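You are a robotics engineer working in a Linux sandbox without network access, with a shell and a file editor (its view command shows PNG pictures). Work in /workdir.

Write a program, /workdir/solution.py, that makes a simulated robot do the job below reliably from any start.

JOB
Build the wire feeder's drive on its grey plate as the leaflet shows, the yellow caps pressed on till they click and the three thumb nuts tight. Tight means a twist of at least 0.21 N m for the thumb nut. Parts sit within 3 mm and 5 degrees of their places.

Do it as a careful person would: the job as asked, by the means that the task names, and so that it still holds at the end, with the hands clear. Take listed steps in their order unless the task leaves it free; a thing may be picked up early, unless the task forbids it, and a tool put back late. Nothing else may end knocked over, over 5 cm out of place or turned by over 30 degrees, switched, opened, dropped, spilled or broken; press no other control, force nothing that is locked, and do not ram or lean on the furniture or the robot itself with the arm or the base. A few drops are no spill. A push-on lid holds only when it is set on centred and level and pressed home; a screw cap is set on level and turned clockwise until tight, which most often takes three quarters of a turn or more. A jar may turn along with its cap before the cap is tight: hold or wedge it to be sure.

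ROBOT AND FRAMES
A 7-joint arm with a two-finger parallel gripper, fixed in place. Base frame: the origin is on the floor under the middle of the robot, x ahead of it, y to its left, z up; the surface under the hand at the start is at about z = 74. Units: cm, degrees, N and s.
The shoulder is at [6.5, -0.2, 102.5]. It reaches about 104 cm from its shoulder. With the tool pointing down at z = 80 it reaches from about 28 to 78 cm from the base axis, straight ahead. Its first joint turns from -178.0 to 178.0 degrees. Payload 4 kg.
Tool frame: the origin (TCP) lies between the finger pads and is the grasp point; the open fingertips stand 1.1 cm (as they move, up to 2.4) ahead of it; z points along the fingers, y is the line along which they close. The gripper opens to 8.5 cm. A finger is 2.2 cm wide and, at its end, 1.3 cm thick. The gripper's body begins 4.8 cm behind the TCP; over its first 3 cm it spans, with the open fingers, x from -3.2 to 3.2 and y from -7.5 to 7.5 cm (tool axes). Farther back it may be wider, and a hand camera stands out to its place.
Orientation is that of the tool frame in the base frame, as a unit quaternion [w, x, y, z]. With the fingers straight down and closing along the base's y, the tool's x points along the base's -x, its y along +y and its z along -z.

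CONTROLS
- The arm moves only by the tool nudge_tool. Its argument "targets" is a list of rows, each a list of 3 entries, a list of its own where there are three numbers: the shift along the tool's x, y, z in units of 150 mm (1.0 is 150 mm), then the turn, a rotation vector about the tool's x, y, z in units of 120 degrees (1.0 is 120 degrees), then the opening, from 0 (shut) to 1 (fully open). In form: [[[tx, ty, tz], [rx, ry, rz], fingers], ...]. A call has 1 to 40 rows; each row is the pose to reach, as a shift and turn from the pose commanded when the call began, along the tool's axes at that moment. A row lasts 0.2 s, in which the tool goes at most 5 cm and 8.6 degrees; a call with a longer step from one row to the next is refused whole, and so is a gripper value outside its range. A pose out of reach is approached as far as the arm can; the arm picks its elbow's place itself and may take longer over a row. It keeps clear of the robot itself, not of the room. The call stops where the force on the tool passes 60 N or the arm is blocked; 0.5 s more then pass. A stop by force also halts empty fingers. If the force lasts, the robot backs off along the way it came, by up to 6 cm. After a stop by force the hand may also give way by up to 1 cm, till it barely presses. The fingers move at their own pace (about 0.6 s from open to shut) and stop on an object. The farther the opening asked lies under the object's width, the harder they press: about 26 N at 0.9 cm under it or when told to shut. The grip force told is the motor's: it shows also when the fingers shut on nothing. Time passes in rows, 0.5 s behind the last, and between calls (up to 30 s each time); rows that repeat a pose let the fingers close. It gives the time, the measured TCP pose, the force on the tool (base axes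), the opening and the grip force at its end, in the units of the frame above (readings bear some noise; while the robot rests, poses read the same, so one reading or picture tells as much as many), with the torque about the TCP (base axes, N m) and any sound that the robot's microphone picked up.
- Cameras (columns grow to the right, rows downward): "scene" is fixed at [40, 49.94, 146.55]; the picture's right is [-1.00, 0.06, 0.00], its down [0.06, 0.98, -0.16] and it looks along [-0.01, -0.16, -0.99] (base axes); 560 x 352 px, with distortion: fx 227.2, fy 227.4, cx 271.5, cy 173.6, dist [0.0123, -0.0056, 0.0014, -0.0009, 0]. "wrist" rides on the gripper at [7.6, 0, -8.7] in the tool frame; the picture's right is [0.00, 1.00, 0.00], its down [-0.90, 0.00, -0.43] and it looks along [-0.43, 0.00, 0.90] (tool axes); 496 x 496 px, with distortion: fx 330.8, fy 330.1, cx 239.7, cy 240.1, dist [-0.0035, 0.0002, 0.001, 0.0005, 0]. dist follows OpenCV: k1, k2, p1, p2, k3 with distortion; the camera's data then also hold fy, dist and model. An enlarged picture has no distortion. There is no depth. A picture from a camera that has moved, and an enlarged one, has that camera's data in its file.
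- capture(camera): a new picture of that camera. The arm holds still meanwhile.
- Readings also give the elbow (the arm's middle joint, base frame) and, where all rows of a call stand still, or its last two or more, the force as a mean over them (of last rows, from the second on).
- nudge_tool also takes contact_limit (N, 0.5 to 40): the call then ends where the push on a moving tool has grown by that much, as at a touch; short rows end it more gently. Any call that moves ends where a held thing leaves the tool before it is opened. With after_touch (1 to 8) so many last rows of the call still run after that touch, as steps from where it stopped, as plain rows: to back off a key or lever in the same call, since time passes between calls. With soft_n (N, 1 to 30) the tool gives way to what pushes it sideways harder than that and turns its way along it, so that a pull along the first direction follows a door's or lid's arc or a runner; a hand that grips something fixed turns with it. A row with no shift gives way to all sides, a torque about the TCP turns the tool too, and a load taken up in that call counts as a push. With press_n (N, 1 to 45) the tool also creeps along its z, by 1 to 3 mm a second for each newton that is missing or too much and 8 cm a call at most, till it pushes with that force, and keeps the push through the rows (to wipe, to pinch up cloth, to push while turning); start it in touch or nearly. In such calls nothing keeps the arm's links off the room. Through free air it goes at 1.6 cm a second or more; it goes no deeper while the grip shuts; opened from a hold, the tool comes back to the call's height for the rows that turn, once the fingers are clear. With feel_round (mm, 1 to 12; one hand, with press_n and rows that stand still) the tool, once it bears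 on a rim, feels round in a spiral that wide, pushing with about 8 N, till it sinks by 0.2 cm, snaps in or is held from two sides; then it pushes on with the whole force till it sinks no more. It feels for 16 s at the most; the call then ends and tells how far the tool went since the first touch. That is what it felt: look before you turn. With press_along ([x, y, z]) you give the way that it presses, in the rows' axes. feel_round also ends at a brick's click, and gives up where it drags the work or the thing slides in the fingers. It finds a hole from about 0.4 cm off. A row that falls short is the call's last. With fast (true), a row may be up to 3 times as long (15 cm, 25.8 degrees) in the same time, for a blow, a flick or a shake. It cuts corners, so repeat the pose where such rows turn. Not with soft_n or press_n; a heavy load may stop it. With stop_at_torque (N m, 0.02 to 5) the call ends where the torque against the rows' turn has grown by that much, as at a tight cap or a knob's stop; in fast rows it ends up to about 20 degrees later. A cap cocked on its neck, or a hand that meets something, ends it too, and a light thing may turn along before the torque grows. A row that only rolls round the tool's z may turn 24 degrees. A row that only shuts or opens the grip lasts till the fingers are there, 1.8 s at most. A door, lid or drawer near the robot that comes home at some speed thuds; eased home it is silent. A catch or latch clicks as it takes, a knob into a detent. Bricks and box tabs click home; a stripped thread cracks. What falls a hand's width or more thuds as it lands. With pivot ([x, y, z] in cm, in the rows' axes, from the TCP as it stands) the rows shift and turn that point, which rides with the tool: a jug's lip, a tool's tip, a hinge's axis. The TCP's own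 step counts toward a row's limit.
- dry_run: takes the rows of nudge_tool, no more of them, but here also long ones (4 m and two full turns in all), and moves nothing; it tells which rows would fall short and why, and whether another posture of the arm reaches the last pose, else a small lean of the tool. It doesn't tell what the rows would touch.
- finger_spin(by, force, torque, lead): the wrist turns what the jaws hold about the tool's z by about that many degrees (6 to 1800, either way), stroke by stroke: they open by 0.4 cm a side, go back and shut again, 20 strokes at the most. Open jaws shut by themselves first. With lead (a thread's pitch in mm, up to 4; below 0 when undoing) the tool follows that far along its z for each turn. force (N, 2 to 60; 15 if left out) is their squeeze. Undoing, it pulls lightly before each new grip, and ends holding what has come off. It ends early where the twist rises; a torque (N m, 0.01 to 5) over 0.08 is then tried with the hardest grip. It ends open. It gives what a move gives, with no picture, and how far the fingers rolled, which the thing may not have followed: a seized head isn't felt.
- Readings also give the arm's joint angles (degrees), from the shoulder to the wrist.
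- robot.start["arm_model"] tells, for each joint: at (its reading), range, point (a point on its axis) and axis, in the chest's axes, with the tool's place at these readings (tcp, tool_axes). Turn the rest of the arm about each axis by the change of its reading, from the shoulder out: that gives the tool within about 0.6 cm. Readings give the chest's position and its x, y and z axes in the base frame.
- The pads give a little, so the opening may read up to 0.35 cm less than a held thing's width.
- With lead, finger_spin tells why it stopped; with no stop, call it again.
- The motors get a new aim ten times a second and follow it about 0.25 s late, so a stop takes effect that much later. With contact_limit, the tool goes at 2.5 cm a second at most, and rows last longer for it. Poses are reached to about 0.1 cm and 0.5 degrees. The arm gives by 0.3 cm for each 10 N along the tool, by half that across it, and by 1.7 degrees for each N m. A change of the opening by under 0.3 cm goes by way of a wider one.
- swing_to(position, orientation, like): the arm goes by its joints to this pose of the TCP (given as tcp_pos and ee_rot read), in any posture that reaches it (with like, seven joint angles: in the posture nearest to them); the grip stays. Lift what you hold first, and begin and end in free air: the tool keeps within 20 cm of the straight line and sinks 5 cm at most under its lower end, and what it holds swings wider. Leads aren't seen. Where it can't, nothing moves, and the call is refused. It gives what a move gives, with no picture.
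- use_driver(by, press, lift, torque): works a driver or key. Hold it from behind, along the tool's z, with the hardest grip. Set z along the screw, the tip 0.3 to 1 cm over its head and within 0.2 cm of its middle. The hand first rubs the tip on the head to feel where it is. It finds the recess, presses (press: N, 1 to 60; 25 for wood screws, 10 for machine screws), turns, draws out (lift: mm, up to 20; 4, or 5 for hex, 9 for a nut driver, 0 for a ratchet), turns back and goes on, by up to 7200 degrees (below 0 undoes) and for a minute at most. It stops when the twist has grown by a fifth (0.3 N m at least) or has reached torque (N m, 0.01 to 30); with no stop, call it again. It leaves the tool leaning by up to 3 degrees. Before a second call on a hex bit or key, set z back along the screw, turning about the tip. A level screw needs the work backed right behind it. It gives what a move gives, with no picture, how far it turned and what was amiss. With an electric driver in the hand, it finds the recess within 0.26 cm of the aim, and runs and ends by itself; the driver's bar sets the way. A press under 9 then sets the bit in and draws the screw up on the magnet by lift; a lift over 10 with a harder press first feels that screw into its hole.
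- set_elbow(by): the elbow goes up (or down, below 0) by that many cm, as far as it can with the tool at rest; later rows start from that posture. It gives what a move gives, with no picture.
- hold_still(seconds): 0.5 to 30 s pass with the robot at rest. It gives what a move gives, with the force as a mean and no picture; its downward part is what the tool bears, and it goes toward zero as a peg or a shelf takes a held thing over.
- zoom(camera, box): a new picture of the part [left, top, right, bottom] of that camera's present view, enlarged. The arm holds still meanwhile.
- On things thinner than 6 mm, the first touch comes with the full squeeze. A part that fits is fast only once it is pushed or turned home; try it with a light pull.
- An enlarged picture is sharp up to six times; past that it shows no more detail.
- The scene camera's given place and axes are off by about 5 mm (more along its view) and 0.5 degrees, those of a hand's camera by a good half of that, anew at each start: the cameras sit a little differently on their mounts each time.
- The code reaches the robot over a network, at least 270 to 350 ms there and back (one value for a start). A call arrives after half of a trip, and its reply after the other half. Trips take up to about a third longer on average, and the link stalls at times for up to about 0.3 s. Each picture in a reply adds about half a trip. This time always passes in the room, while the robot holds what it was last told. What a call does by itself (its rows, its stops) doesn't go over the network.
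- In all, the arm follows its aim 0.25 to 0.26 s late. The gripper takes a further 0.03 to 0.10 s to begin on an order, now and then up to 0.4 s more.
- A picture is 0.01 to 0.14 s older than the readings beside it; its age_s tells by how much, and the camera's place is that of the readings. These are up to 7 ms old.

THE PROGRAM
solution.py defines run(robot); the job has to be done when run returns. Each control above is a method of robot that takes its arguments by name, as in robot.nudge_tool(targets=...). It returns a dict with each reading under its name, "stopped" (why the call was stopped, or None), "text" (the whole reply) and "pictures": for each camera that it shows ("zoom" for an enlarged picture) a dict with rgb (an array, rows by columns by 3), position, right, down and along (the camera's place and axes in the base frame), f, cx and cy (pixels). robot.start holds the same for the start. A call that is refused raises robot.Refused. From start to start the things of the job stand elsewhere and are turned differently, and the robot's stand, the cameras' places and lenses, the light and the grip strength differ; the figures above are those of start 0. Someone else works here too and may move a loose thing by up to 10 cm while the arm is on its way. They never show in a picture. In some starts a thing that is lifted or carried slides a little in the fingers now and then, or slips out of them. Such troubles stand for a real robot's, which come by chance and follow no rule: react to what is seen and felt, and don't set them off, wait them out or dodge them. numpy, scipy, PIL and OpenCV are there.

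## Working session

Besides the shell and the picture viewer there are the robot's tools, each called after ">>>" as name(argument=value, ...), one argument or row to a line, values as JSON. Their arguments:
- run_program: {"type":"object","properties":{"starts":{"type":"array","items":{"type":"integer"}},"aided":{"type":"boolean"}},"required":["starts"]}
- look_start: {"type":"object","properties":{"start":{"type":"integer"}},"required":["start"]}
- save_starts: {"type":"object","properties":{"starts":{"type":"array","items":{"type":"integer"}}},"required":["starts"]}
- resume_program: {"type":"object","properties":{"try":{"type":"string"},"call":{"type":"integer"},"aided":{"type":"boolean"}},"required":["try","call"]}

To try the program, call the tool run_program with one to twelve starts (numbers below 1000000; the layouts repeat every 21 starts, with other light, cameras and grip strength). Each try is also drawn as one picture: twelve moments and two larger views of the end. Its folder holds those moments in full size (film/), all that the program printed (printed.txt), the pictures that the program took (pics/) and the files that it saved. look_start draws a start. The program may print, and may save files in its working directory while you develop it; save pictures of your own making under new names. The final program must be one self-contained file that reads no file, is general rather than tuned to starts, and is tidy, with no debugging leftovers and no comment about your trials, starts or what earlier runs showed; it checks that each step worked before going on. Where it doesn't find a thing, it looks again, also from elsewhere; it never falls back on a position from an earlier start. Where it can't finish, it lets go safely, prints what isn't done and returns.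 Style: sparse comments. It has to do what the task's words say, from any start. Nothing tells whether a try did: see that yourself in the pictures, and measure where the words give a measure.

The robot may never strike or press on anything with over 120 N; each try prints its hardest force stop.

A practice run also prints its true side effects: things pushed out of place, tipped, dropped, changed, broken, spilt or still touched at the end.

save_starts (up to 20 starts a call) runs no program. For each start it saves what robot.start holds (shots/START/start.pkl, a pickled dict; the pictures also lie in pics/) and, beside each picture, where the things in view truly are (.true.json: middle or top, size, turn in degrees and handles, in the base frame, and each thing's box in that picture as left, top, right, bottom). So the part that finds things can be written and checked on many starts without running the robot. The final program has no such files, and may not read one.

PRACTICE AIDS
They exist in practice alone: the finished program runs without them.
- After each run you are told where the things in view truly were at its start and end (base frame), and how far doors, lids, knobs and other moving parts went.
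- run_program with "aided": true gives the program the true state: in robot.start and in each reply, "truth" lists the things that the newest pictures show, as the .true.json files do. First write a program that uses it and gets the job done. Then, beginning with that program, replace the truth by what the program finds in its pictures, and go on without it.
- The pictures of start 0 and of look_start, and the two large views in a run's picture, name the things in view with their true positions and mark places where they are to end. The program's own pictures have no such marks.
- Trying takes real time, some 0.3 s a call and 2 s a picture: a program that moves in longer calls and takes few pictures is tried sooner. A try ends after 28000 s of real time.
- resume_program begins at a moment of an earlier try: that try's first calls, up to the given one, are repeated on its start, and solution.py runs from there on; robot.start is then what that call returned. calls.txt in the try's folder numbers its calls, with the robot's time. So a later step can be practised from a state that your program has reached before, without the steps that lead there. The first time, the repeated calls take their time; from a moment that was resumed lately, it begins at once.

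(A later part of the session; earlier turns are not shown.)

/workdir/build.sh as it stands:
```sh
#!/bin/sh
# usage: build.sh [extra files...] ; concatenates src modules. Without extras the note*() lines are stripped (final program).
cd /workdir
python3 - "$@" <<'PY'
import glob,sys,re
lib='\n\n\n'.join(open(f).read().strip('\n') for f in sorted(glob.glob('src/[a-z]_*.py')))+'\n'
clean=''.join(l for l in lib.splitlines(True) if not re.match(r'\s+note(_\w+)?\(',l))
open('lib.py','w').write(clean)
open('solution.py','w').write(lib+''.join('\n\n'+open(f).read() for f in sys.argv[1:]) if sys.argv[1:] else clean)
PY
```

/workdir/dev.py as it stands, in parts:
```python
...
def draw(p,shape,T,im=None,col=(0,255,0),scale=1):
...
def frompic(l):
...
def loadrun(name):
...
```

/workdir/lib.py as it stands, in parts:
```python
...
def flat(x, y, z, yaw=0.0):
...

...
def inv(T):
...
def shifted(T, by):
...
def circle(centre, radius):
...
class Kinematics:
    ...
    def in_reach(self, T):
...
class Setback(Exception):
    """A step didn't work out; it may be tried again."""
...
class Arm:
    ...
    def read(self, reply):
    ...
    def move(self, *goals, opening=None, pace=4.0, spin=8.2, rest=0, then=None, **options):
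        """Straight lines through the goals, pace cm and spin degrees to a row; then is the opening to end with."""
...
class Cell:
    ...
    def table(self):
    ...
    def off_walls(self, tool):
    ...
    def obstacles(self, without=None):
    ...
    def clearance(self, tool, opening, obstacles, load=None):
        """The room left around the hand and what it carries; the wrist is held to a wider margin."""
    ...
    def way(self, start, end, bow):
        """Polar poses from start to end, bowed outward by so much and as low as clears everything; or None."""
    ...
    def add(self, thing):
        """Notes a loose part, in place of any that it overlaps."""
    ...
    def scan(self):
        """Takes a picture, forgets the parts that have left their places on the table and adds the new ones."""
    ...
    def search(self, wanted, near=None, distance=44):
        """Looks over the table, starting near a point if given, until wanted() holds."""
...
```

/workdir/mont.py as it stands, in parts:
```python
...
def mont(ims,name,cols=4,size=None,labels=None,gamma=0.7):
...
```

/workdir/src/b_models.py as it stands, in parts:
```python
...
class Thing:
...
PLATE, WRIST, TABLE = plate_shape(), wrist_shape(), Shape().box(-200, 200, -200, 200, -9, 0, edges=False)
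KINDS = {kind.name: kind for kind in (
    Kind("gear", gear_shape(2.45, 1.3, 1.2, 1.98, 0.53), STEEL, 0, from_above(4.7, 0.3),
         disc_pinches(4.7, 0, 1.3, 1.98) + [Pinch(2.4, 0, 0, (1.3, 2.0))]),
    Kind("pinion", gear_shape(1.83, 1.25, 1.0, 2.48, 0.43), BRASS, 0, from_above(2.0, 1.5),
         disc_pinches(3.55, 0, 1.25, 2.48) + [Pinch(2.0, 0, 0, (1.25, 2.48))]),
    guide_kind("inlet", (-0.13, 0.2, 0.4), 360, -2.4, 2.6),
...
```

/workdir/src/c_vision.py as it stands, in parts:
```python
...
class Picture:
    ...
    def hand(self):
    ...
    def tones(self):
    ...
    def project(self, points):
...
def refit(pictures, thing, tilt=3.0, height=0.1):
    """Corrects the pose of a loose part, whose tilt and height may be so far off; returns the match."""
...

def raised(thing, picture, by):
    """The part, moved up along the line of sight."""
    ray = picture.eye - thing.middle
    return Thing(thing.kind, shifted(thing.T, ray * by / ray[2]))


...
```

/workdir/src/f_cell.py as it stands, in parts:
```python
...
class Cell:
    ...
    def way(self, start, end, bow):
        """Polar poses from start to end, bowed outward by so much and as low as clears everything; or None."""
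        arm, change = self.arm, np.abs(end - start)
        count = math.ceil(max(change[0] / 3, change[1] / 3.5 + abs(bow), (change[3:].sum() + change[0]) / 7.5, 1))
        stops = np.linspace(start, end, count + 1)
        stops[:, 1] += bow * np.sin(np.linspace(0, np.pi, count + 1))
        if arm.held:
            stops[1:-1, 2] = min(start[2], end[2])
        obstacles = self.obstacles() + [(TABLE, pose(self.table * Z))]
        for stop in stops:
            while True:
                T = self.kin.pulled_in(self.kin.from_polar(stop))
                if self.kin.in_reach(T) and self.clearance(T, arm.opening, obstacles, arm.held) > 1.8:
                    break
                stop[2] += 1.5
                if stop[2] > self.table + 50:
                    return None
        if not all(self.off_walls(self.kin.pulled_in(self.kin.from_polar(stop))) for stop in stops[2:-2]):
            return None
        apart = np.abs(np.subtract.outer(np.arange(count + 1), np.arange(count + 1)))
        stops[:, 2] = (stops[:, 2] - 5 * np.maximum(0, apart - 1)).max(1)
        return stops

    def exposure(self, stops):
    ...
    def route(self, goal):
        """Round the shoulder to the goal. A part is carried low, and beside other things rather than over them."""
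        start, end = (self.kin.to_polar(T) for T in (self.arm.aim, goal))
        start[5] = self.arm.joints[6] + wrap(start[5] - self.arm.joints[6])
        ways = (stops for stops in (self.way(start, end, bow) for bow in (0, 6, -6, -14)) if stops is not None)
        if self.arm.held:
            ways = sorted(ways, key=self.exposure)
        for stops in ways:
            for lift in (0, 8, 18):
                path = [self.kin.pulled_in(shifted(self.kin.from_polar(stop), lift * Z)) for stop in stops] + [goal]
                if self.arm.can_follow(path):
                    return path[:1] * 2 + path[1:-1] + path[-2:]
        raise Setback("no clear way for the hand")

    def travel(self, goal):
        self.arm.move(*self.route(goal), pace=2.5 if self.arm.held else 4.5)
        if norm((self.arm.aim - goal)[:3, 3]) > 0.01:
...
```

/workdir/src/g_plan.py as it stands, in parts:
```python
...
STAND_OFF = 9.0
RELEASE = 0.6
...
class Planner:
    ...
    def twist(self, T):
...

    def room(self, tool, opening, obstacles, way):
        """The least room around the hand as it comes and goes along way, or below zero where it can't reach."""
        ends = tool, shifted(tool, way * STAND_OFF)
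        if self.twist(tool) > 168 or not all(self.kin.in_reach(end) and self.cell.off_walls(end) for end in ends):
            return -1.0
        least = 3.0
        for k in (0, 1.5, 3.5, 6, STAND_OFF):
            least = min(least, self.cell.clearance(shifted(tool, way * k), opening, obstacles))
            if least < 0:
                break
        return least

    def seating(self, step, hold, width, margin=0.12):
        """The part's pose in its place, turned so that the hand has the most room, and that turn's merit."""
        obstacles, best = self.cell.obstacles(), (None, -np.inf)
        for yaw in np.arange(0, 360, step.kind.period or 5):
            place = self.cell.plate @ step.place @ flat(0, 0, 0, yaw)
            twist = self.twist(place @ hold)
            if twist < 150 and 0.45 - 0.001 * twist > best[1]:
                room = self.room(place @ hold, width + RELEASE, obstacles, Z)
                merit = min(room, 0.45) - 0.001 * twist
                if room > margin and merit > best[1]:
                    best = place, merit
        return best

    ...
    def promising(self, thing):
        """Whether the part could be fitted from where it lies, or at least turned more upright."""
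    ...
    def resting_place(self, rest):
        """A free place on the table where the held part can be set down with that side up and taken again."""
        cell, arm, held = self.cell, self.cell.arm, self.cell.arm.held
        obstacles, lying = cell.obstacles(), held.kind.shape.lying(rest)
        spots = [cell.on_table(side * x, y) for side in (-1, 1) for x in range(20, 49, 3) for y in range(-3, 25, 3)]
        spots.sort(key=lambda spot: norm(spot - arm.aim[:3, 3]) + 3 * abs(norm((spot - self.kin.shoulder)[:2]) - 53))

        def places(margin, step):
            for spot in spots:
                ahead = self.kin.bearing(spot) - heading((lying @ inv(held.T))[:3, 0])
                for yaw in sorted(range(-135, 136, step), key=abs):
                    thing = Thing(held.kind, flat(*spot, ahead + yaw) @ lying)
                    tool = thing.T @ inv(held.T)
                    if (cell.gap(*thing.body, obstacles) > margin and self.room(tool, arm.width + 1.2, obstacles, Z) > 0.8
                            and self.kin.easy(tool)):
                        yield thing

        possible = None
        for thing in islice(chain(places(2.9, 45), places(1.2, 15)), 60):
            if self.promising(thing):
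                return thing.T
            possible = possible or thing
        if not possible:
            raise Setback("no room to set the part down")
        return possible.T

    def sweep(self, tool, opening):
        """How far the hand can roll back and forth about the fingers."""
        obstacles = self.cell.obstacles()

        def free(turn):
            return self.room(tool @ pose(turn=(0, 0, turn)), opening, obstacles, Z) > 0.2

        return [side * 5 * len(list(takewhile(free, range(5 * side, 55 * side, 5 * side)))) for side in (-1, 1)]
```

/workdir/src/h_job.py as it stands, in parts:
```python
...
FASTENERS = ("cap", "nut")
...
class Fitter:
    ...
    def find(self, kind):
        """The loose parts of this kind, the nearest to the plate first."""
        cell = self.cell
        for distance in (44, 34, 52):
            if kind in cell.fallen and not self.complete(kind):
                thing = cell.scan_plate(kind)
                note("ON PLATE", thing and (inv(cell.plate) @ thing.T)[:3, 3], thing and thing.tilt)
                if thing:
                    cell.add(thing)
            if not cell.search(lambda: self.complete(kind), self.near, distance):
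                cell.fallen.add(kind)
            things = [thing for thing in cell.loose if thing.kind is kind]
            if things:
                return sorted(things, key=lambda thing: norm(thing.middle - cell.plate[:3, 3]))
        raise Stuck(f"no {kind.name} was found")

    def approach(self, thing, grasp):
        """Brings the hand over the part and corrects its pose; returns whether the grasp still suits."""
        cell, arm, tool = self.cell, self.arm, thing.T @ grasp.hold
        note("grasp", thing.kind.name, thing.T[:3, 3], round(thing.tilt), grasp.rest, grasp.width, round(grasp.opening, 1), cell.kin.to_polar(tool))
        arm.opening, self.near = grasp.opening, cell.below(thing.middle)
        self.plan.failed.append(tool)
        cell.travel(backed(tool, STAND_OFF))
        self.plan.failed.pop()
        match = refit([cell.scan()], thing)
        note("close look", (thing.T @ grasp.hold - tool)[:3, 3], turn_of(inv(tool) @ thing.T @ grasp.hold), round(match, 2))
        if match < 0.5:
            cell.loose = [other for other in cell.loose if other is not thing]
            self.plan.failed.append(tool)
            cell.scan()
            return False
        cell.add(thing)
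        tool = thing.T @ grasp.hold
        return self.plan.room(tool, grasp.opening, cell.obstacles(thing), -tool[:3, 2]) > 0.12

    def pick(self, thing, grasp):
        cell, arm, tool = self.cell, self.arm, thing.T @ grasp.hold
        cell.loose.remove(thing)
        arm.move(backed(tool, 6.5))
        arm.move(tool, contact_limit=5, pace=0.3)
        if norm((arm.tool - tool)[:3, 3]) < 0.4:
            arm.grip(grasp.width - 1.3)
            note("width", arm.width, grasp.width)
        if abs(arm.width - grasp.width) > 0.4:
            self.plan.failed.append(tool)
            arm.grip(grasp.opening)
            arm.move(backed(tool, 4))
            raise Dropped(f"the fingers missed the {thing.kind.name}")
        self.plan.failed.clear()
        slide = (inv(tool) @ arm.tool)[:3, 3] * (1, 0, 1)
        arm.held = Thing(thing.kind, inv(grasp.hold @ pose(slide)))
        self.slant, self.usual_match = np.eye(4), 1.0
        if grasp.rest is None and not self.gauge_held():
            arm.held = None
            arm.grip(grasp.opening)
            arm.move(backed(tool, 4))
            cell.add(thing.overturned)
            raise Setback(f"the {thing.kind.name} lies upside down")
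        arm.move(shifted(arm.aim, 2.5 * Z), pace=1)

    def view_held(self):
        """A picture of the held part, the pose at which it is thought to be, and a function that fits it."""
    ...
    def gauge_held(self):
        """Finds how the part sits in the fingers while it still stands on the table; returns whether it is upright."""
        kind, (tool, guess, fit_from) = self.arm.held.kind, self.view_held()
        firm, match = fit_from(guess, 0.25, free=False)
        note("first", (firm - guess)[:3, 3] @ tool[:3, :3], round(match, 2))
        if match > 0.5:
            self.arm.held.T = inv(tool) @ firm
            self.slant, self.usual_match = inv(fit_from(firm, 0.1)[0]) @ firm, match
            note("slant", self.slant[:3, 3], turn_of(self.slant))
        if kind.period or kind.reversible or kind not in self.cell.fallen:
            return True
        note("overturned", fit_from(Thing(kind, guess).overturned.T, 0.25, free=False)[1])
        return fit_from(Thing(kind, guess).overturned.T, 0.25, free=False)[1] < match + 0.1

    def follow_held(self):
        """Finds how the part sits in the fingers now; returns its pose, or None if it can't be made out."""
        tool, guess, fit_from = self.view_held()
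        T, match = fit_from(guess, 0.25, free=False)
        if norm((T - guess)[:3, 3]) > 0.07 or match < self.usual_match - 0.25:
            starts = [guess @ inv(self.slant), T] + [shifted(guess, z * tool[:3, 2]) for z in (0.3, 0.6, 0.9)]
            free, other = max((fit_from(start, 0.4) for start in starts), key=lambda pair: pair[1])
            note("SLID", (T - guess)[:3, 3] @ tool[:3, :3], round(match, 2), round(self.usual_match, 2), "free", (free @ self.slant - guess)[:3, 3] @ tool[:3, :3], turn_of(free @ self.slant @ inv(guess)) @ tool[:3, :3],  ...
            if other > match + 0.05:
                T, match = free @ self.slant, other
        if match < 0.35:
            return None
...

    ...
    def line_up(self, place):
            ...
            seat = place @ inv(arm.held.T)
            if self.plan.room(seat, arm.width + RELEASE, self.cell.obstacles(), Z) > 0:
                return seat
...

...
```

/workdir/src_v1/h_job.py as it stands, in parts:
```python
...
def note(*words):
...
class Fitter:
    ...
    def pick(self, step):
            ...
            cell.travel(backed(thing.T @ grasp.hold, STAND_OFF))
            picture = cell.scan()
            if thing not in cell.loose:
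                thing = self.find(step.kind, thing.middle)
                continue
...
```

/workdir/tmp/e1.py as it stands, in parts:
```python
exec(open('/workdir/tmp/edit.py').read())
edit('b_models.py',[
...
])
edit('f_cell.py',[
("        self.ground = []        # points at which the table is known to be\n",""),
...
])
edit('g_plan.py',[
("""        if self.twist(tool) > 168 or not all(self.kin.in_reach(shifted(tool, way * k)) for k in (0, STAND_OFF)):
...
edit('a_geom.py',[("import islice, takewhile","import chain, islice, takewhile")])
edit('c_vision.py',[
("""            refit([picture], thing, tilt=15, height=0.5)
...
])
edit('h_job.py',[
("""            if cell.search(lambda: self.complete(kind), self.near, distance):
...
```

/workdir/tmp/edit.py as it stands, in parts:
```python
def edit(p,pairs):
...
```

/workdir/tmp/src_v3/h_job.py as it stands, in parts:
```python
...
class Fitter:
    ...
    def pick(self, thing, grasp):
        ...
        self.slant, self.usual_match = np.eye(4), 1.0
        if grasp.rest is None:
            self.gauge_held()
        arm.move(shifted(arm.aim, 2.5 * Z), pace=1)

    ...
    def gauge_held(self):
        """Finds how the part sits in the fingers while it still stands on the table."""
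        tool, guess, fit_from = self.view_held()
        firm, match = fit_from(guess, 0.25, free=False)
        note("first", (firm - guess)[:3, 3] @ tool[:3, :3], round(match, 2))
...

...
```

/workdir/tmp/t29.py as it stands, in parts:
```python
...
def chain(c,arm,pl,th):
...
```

View /workdir/tmp/a.png

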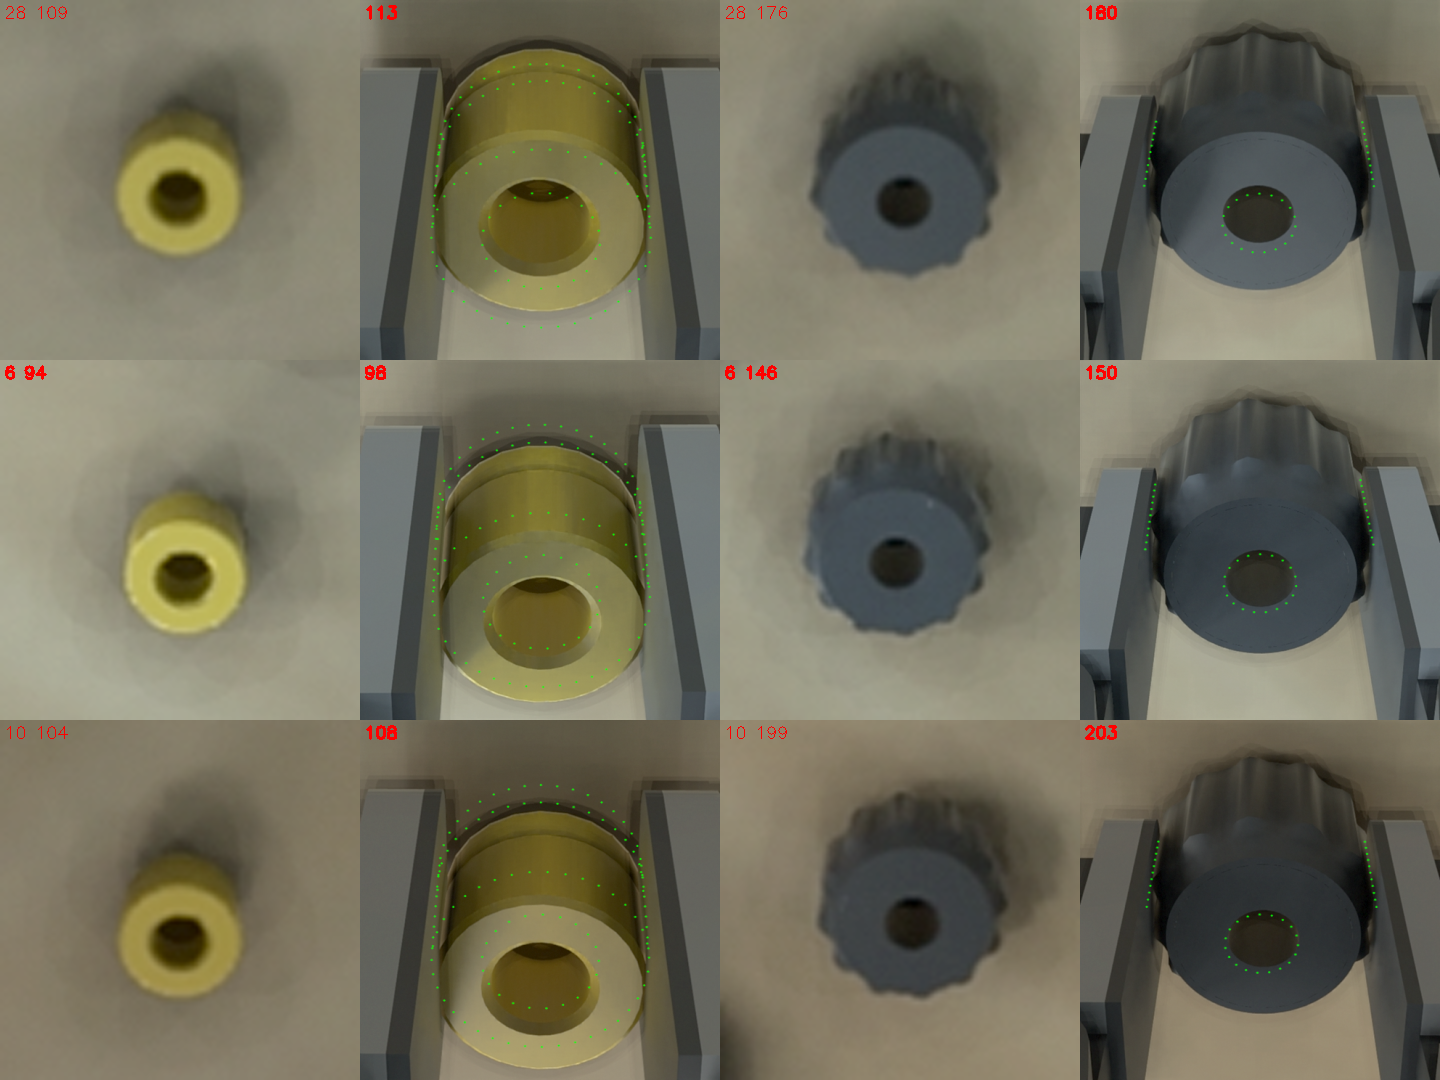

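```bash
cd /workdir; cat > tmp/e2.py <<'EOF'
exec(open('/workdir/tmp/edit.py').read())
edit('h_job.py',[
(("        if grasp.rest is None and not self.gauge_held():","        arm.move(shifted(arm.aim, 2.5 * Z), pace=1)"),"        if grasp.rest is None:\n            self.gauge_held()\n"),
('''on the table; returns whether it is upright."""
        kind, (tool, guess, fit_from) = self.arm.held.kind, self.view_held()
''','''on the table."""
        tool, guess, fit_from = self.view_held()
'''),
(("        if kind.period or kind.reversible or kind not in self.cell.fallen:","\n    def follow_held"),""),
("""        match = refit([cell.scan()], thing)
""","""        picture = cell.scan()
        match = refit([picture], thing)
"""),
("""        cell.add(thing)
        tool = thing.T @ grasp.hold
        return self.plan.room(tool,""","""        if grasp.rest is None and thing.kind.name in FASTENERS and shows_bore(picture, thing):
            note("UPSIDE DOWN")
            cell.add(thing.overturned)
            return False
        cell.add(thing)
        tool = thing.T @ grasp.hold
        return self.plan.leeway(tool,"""),
("if self.plan.room(seat, arm.width + RELEASE, self.cell.obstacles(), Z) > 0:","if self.plan.leeway(seat, arm.width + RELEASE, self.cell.obstacles(), Z) > 0:"),
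])
edit('g_plan.py',[
(("    def room(self, tool","    def seating("),'''    def leeway(self, tool, opening, obstacles, way):
        """The least distance of the hand from the obstacles as it comes and goes along way."""
        least = 3.0
        for k in (0, 1.5, 3.5, 6, STAND_OFF):
            least = min(least, self.cell.clearance(shifted(tool, way * k), opening, obstacles))
            if least < 0:
                break
        return least

    def room(self, tool, opening, obstacles, way):
        """The leeway, or below zero where the arm can't bring the hand."""
        ends = tool, shifted(tool, way * STAND_OFF)
        if self.twist(tool) > 168 or not all(self.kin.in_reach(end) and self.cell.off_walls(end) for end in ends):
            return -1.0
        return self.leeway(tool, opening, obstacles, way)

'''),
])
edit('c_vision.py',[
("def raised(thing, picture, by):",'''def shows_bore(picture, thing):
    """Whether the middle of a standing part's top is much darker than the rest of it."""
    top = thing.middle + (thing.middle[2] - thing.bottom) * Z
    u, v = picture.project([circle(top, 0.15), circle(top, 0.72)]).T.astype(np.float32)
    middle, rest = np.median(cv2.remap(picture.tones[..., 2], u, v, cv2.INTER_LINEAR, None, cv2.BORDER_REPLICATE), axis=0)
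    return rest - middle > 0.3


def raised(thing, picture, by):'''),
])
EOF
python3 tmp/e2.py; ./build.sh; cat > tmp/t47.py <<'EOF'
exec(open('/workdir/dev.py').read())
import glob,re,os
def contrast(picture, thing):
    top = thing.middle + (thing.middle[2] - thing.bottom) * Z
    u, v = picture.project([circle(top, 0.15), circle(top, 0.72)]).T.astype(np.float32)
    middle, rest = np.median(cv2.remap(picture.tones[..., 2], u, v, cv2.INTER_LINEAR, None, cv2.BORDER_REPLICATE), axis=0)
    return round(float(rest-middle),2)
for name in ['026_start28','026_start6','026_start10','017_start4','018_start0','020_start1','020_start3','020_start6','020_start8','023_start38']:
    d=pickle.load(open(f'runs/{name}/log.pkl','rb')); L=d['log']; out=[]
    for i,l in enumerate(L):
        if l.get('kind') in ('cap','nut') and 'guess' in l and 'placed' not in l and l['guess'][2,3]<74.6 and l['guess'][2,2]>.99 and L[i-1]['opening']>l['opening']+.5:
            p=frompic(L[i-1]); th=Thing(KINDS[l['kind']],flat(*l['guess'][:3,3])); out.append((l['kind'],L[i-1]['n'],contrast(p,th),bool(shows_bore(p,th))))
    print(name,out)
EOF
python3 tmp/t47.py; grep -B7 "no clear way" runs/026_start6/debug.txt | cut -c1-220
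```

```text
026_start28 [('cap', 109, 1.54, True), ('nut', 176, 1.25, True), ('nut', 221, 0.0, False)]
026_start6 [('cap', 94, 1.79, True), ('nut', 146, 1.09, True), ('nut', 194, -0.01, False)]
026_start10 [('cap', 104, 1.17, True), ('cap', 148, -0.03, False), ('nut', 199, 1.0, True)]
017_start4 [('cap', 701, -0.01, False), ('cap', 719, -0.02, False), ('cap', 735, -0.01, False), ('nut', 939, -0.0, False), ('nut', 1012, -0.02, False), ('nut', 1122, 0.0, False), ('nut', 1138, 0.01, False)]
018_start0 [('cap', 288, -0.04, False), ('cap', 306, -0.07, False), ('nut', 366, 0.02, False), ('nut', 379, 0.01, False), ('nut', 457, 0.0, False), ('nut', 561, -0.0, False)]
020_start1 []
020_start3 []
020_start6 []
020_start8 []
023_start38 [('cap', 405, -0.04, False), ('cap', 427, -0.04, False)]
   dry (row 15: joint 7 at its end (1 is at the shoulder); short by 1.4 cm and 5.0 degrees; another posture of the arm reaches the last p
   dry (row 21: joint 7 at its end (1 is at the shoulder); short by 0.5 cm and 5.0 degrees; another posture of the arm reaches the last p
   dry (row 20: joint 7 at its end (1 is at the shoulder); short by 0.7 cm and 6.0 degrees; another posture of the arm reaches the last p
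   dry (row 18: joint 7 at its end (1 is at the shoulder); short by 0.6 cm and 5.0 degrees; another posture of the arm reaches the last p
   dry (row 22: joint 7 at its end (1 is at the shoulder); short by 0.6 cm and 4.0 degrees; another posture of the arm reaches the last p
   dry (row 21: joint 7 at its end (1 is at the shoulder); short by 1.5 cm and 6.0 degrees; another posture of the arm reaches the last p
   dry (row 19: joint 7 at its end (1 is at the shoulder); short by 0.3 cm and 3.0 degrees; another posture of the arm reaches the last p
SETBACK no clear way for the hand
```

```bash
cd /workdir; cat > tmp/e3.py <<'EOF'
exec(open('/workdir/tmp/edit.py').read())
edit('c_vision.py',[("rest - middle > 0.3","rest - middle > 0.45")])
edit('f_cell.py',[
('"""Round the shoulder to the goal. A part is carried low, and beside other things rather than over them."""','"""Round the shoulder to the goal, or None. A part is carried low, and beside things rather than over them."""'),
("""        raise Setback("no clear way for the hand")

    def travel(self, goal):
        self.arm.move(*self.route(goal), pace""","""        return None

    def travel(self, goal):
        path = self.route(goal)
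        if path is None:
            raise Setback("there is no clear way for the hand")
        self.arm.move(*path, pace"""),
])
edit('g_plan.py',[
(("        possible = None\n","    def sweep("),'''        def within_reach(thing):
            return cell.route(shifted(thing.T @ inv(held.T), 4 * Z)) is not None

        others = []
        for thing in islice(chain(places(2.9, 45), places(1.2, 15)), 60):
            if not self.promising(thing):
                others.append(thing)
            elif within_reach(thing):
                return thing.T
        for thing in filter(within_reach, others):
            return thing.T
        raise Setback("there is no room to set the part down")

'''),
])
EOF
python3 tmp/e3.py; ./build.sh; grep -n "ON PLATE \[" runs/023_start38/debug.txt | tail -3; cat > tmp/t48.py <<'EOF'
exec(open('/workdir/dev.py').read())
d,pics=loadrun('023_start38')
i=[i for i,p in enumerate(pics) if 'onplate' in p.l][-1]
ims=[draw(p,KINDS['cap'].shape,p.l['T']) for p in pics[i:i+3]]
print(inv(d['plate'])@pics[i].l['T'], pics[i].l['onplate']['nfit'])
print([ (t['name'],t['centre'],t.get('tilt')) for t in pics[i].l['truth'] if 'cap' in t['name']], Thing(KINDS['cap'],pics[i].l['T']).middle)
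mont(ims,'tmp/a.png',cols=3,size=480,gamma=0.7)
EOF
python3 tmp/t48.py
```

```text
417:ON PLATE [7.367 4.484 0.922] 89.34899312232321
[[ 0.819  0.552  0.158  7.367]
 [ 0.124  0.098 -0.987  4.484]
 [-0.56   0.828  0.012  0.922]
 [ 0.     0.     0.     1.   ]] 14
[('retaining cap', [59.9, 4.0, 81.9], 90)] [59.882  4.011 81.961]
```

View /workdir/tmp/a.png

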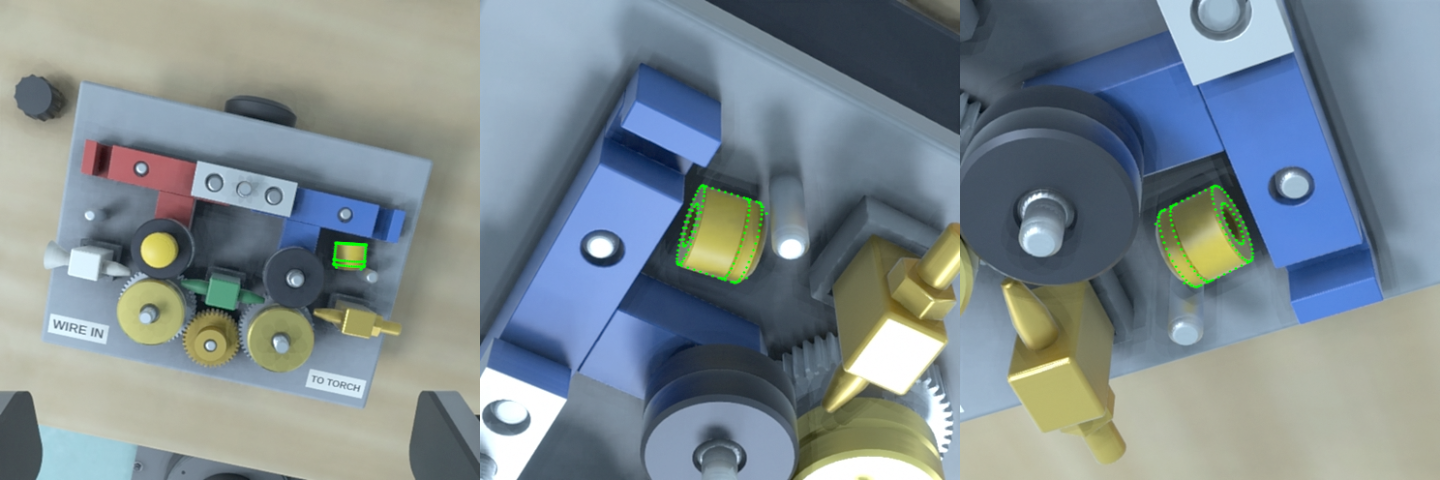

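```bash
cd /workdir; python3 - <<'EOF'
import glob,re
tot=0;picks=0
for d in sorted(glob.glob('runs/0[12][0-9]_*')):
    if d[5:8] not in ('018','020','023','024','026'): continue
    L=[l.rstrip() for l in open(d+'/debug.txt')]
    out=[]
    n=sum(l.startswith('width') for l in L); picks+=n
    for i,l in enumerate(L):
        if l.startswith('DROPPED') and 'slipped' in l:
            m=re.findall(r'-?\d+\.\d*',l); nxt=next((x for x in L[i:] if x.startswith(('grasp','ERROR'))),'')
            t=re.search(r'\] (\d+) ',nxt)
            onp=any(x.startswith('ON PLATE [') for x in L[i:i+25])
            out.append((l.split()[2][:6],[round(float(x)) for x in m],t.group(1) if t else nxt[:5],'P' if onp else '')); tot+=1
    print(d[5:],n,' '.join(f'{a}{b}>{c}{e}' for a,b,c,e in out).replace(', ',','))
print(tot,picks)
EOF
```

```text
018_start0 20 nut[42,48,86,-2,17,5]>0
018_start10 27 cap[53,-24,83,26,-3,2]>0 lever[44,6,86,-4,-12,5]>0
018_start11 21 
018_start13 30 gear[26,42,89,-10,-8,8]>88 pressu[54,29,89,19,3,8]>0
018_start14 31 gear[24,38,89,-4,-12,8]>179 pressu[60,11,84,41,-6,2]>0
018_start16 26 
018_start18 29 
018_start4 36 drive[19,38,88,-17,-11,7]>0 blue[31,48,94,-16,5,13]>0 bridge[66,18,86,31,9,5]>0 lever[53,18,87,21,-1,6]>0 nut[22,50,86,-23,0,5]>176 nut[10,53,85,-33,-6,4]>88
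018_start5 24 
018_start9 25 
020_start0 27 
020_start1 8 
020_start11 5 
020_start12 35 gear[-21,11,1]>0 outlet[-20,-12,0]>0 bridge[10,10,7]>0
020_start13 3 
020_start15 10 gear[-17,4,4]>171
020_start3 15 
020_start6 9 
020_start8 8 pinion[-26,3,1]>0
020_start9 3 
023_start22 15 
023_start23 43 
023_start24 21 outlet[-16,7,6]>0 pressu[22,0,0]>0
023_start25 38 bridge[12,11,7]>5 lever[27,3,-1]>0 nut[-22,2,-1]>0
023_start26 23 gear[-26,5,1]>0 centre[-26,27,0]>0
023_start27 32 
023_start28 36 
023_start29 44 drive[0,5,12]>90P drive[2,4,7]>90P cap[3,10,10]>90
023_start31 34 
023_start34 47 lever[28,-6,-1]>1 lever[10,4,10]>0 nut[-25,2,-2]>0 nut[-6,10,9]>0 nut[1,16,-1]>9
023_start35 44 pinion[-9,7,8]>0 bridge[-17,4,6]>10
023_start38 19 
024_start3 8 
024_start6 6 
026_start10 21 pinion[]>0
026_start28 22 
026_start6 24 pinion[]>0
37 869
```

```bash
cd /workdir
./build.sh tmp/dbg.py; python3 -c "import solution"; rm -f debug.txt; du -sh runs; df -h /workdir | tail -1
```

```text
891M	runs
/dev/vda        252G  2.4G   79G   3% /
```

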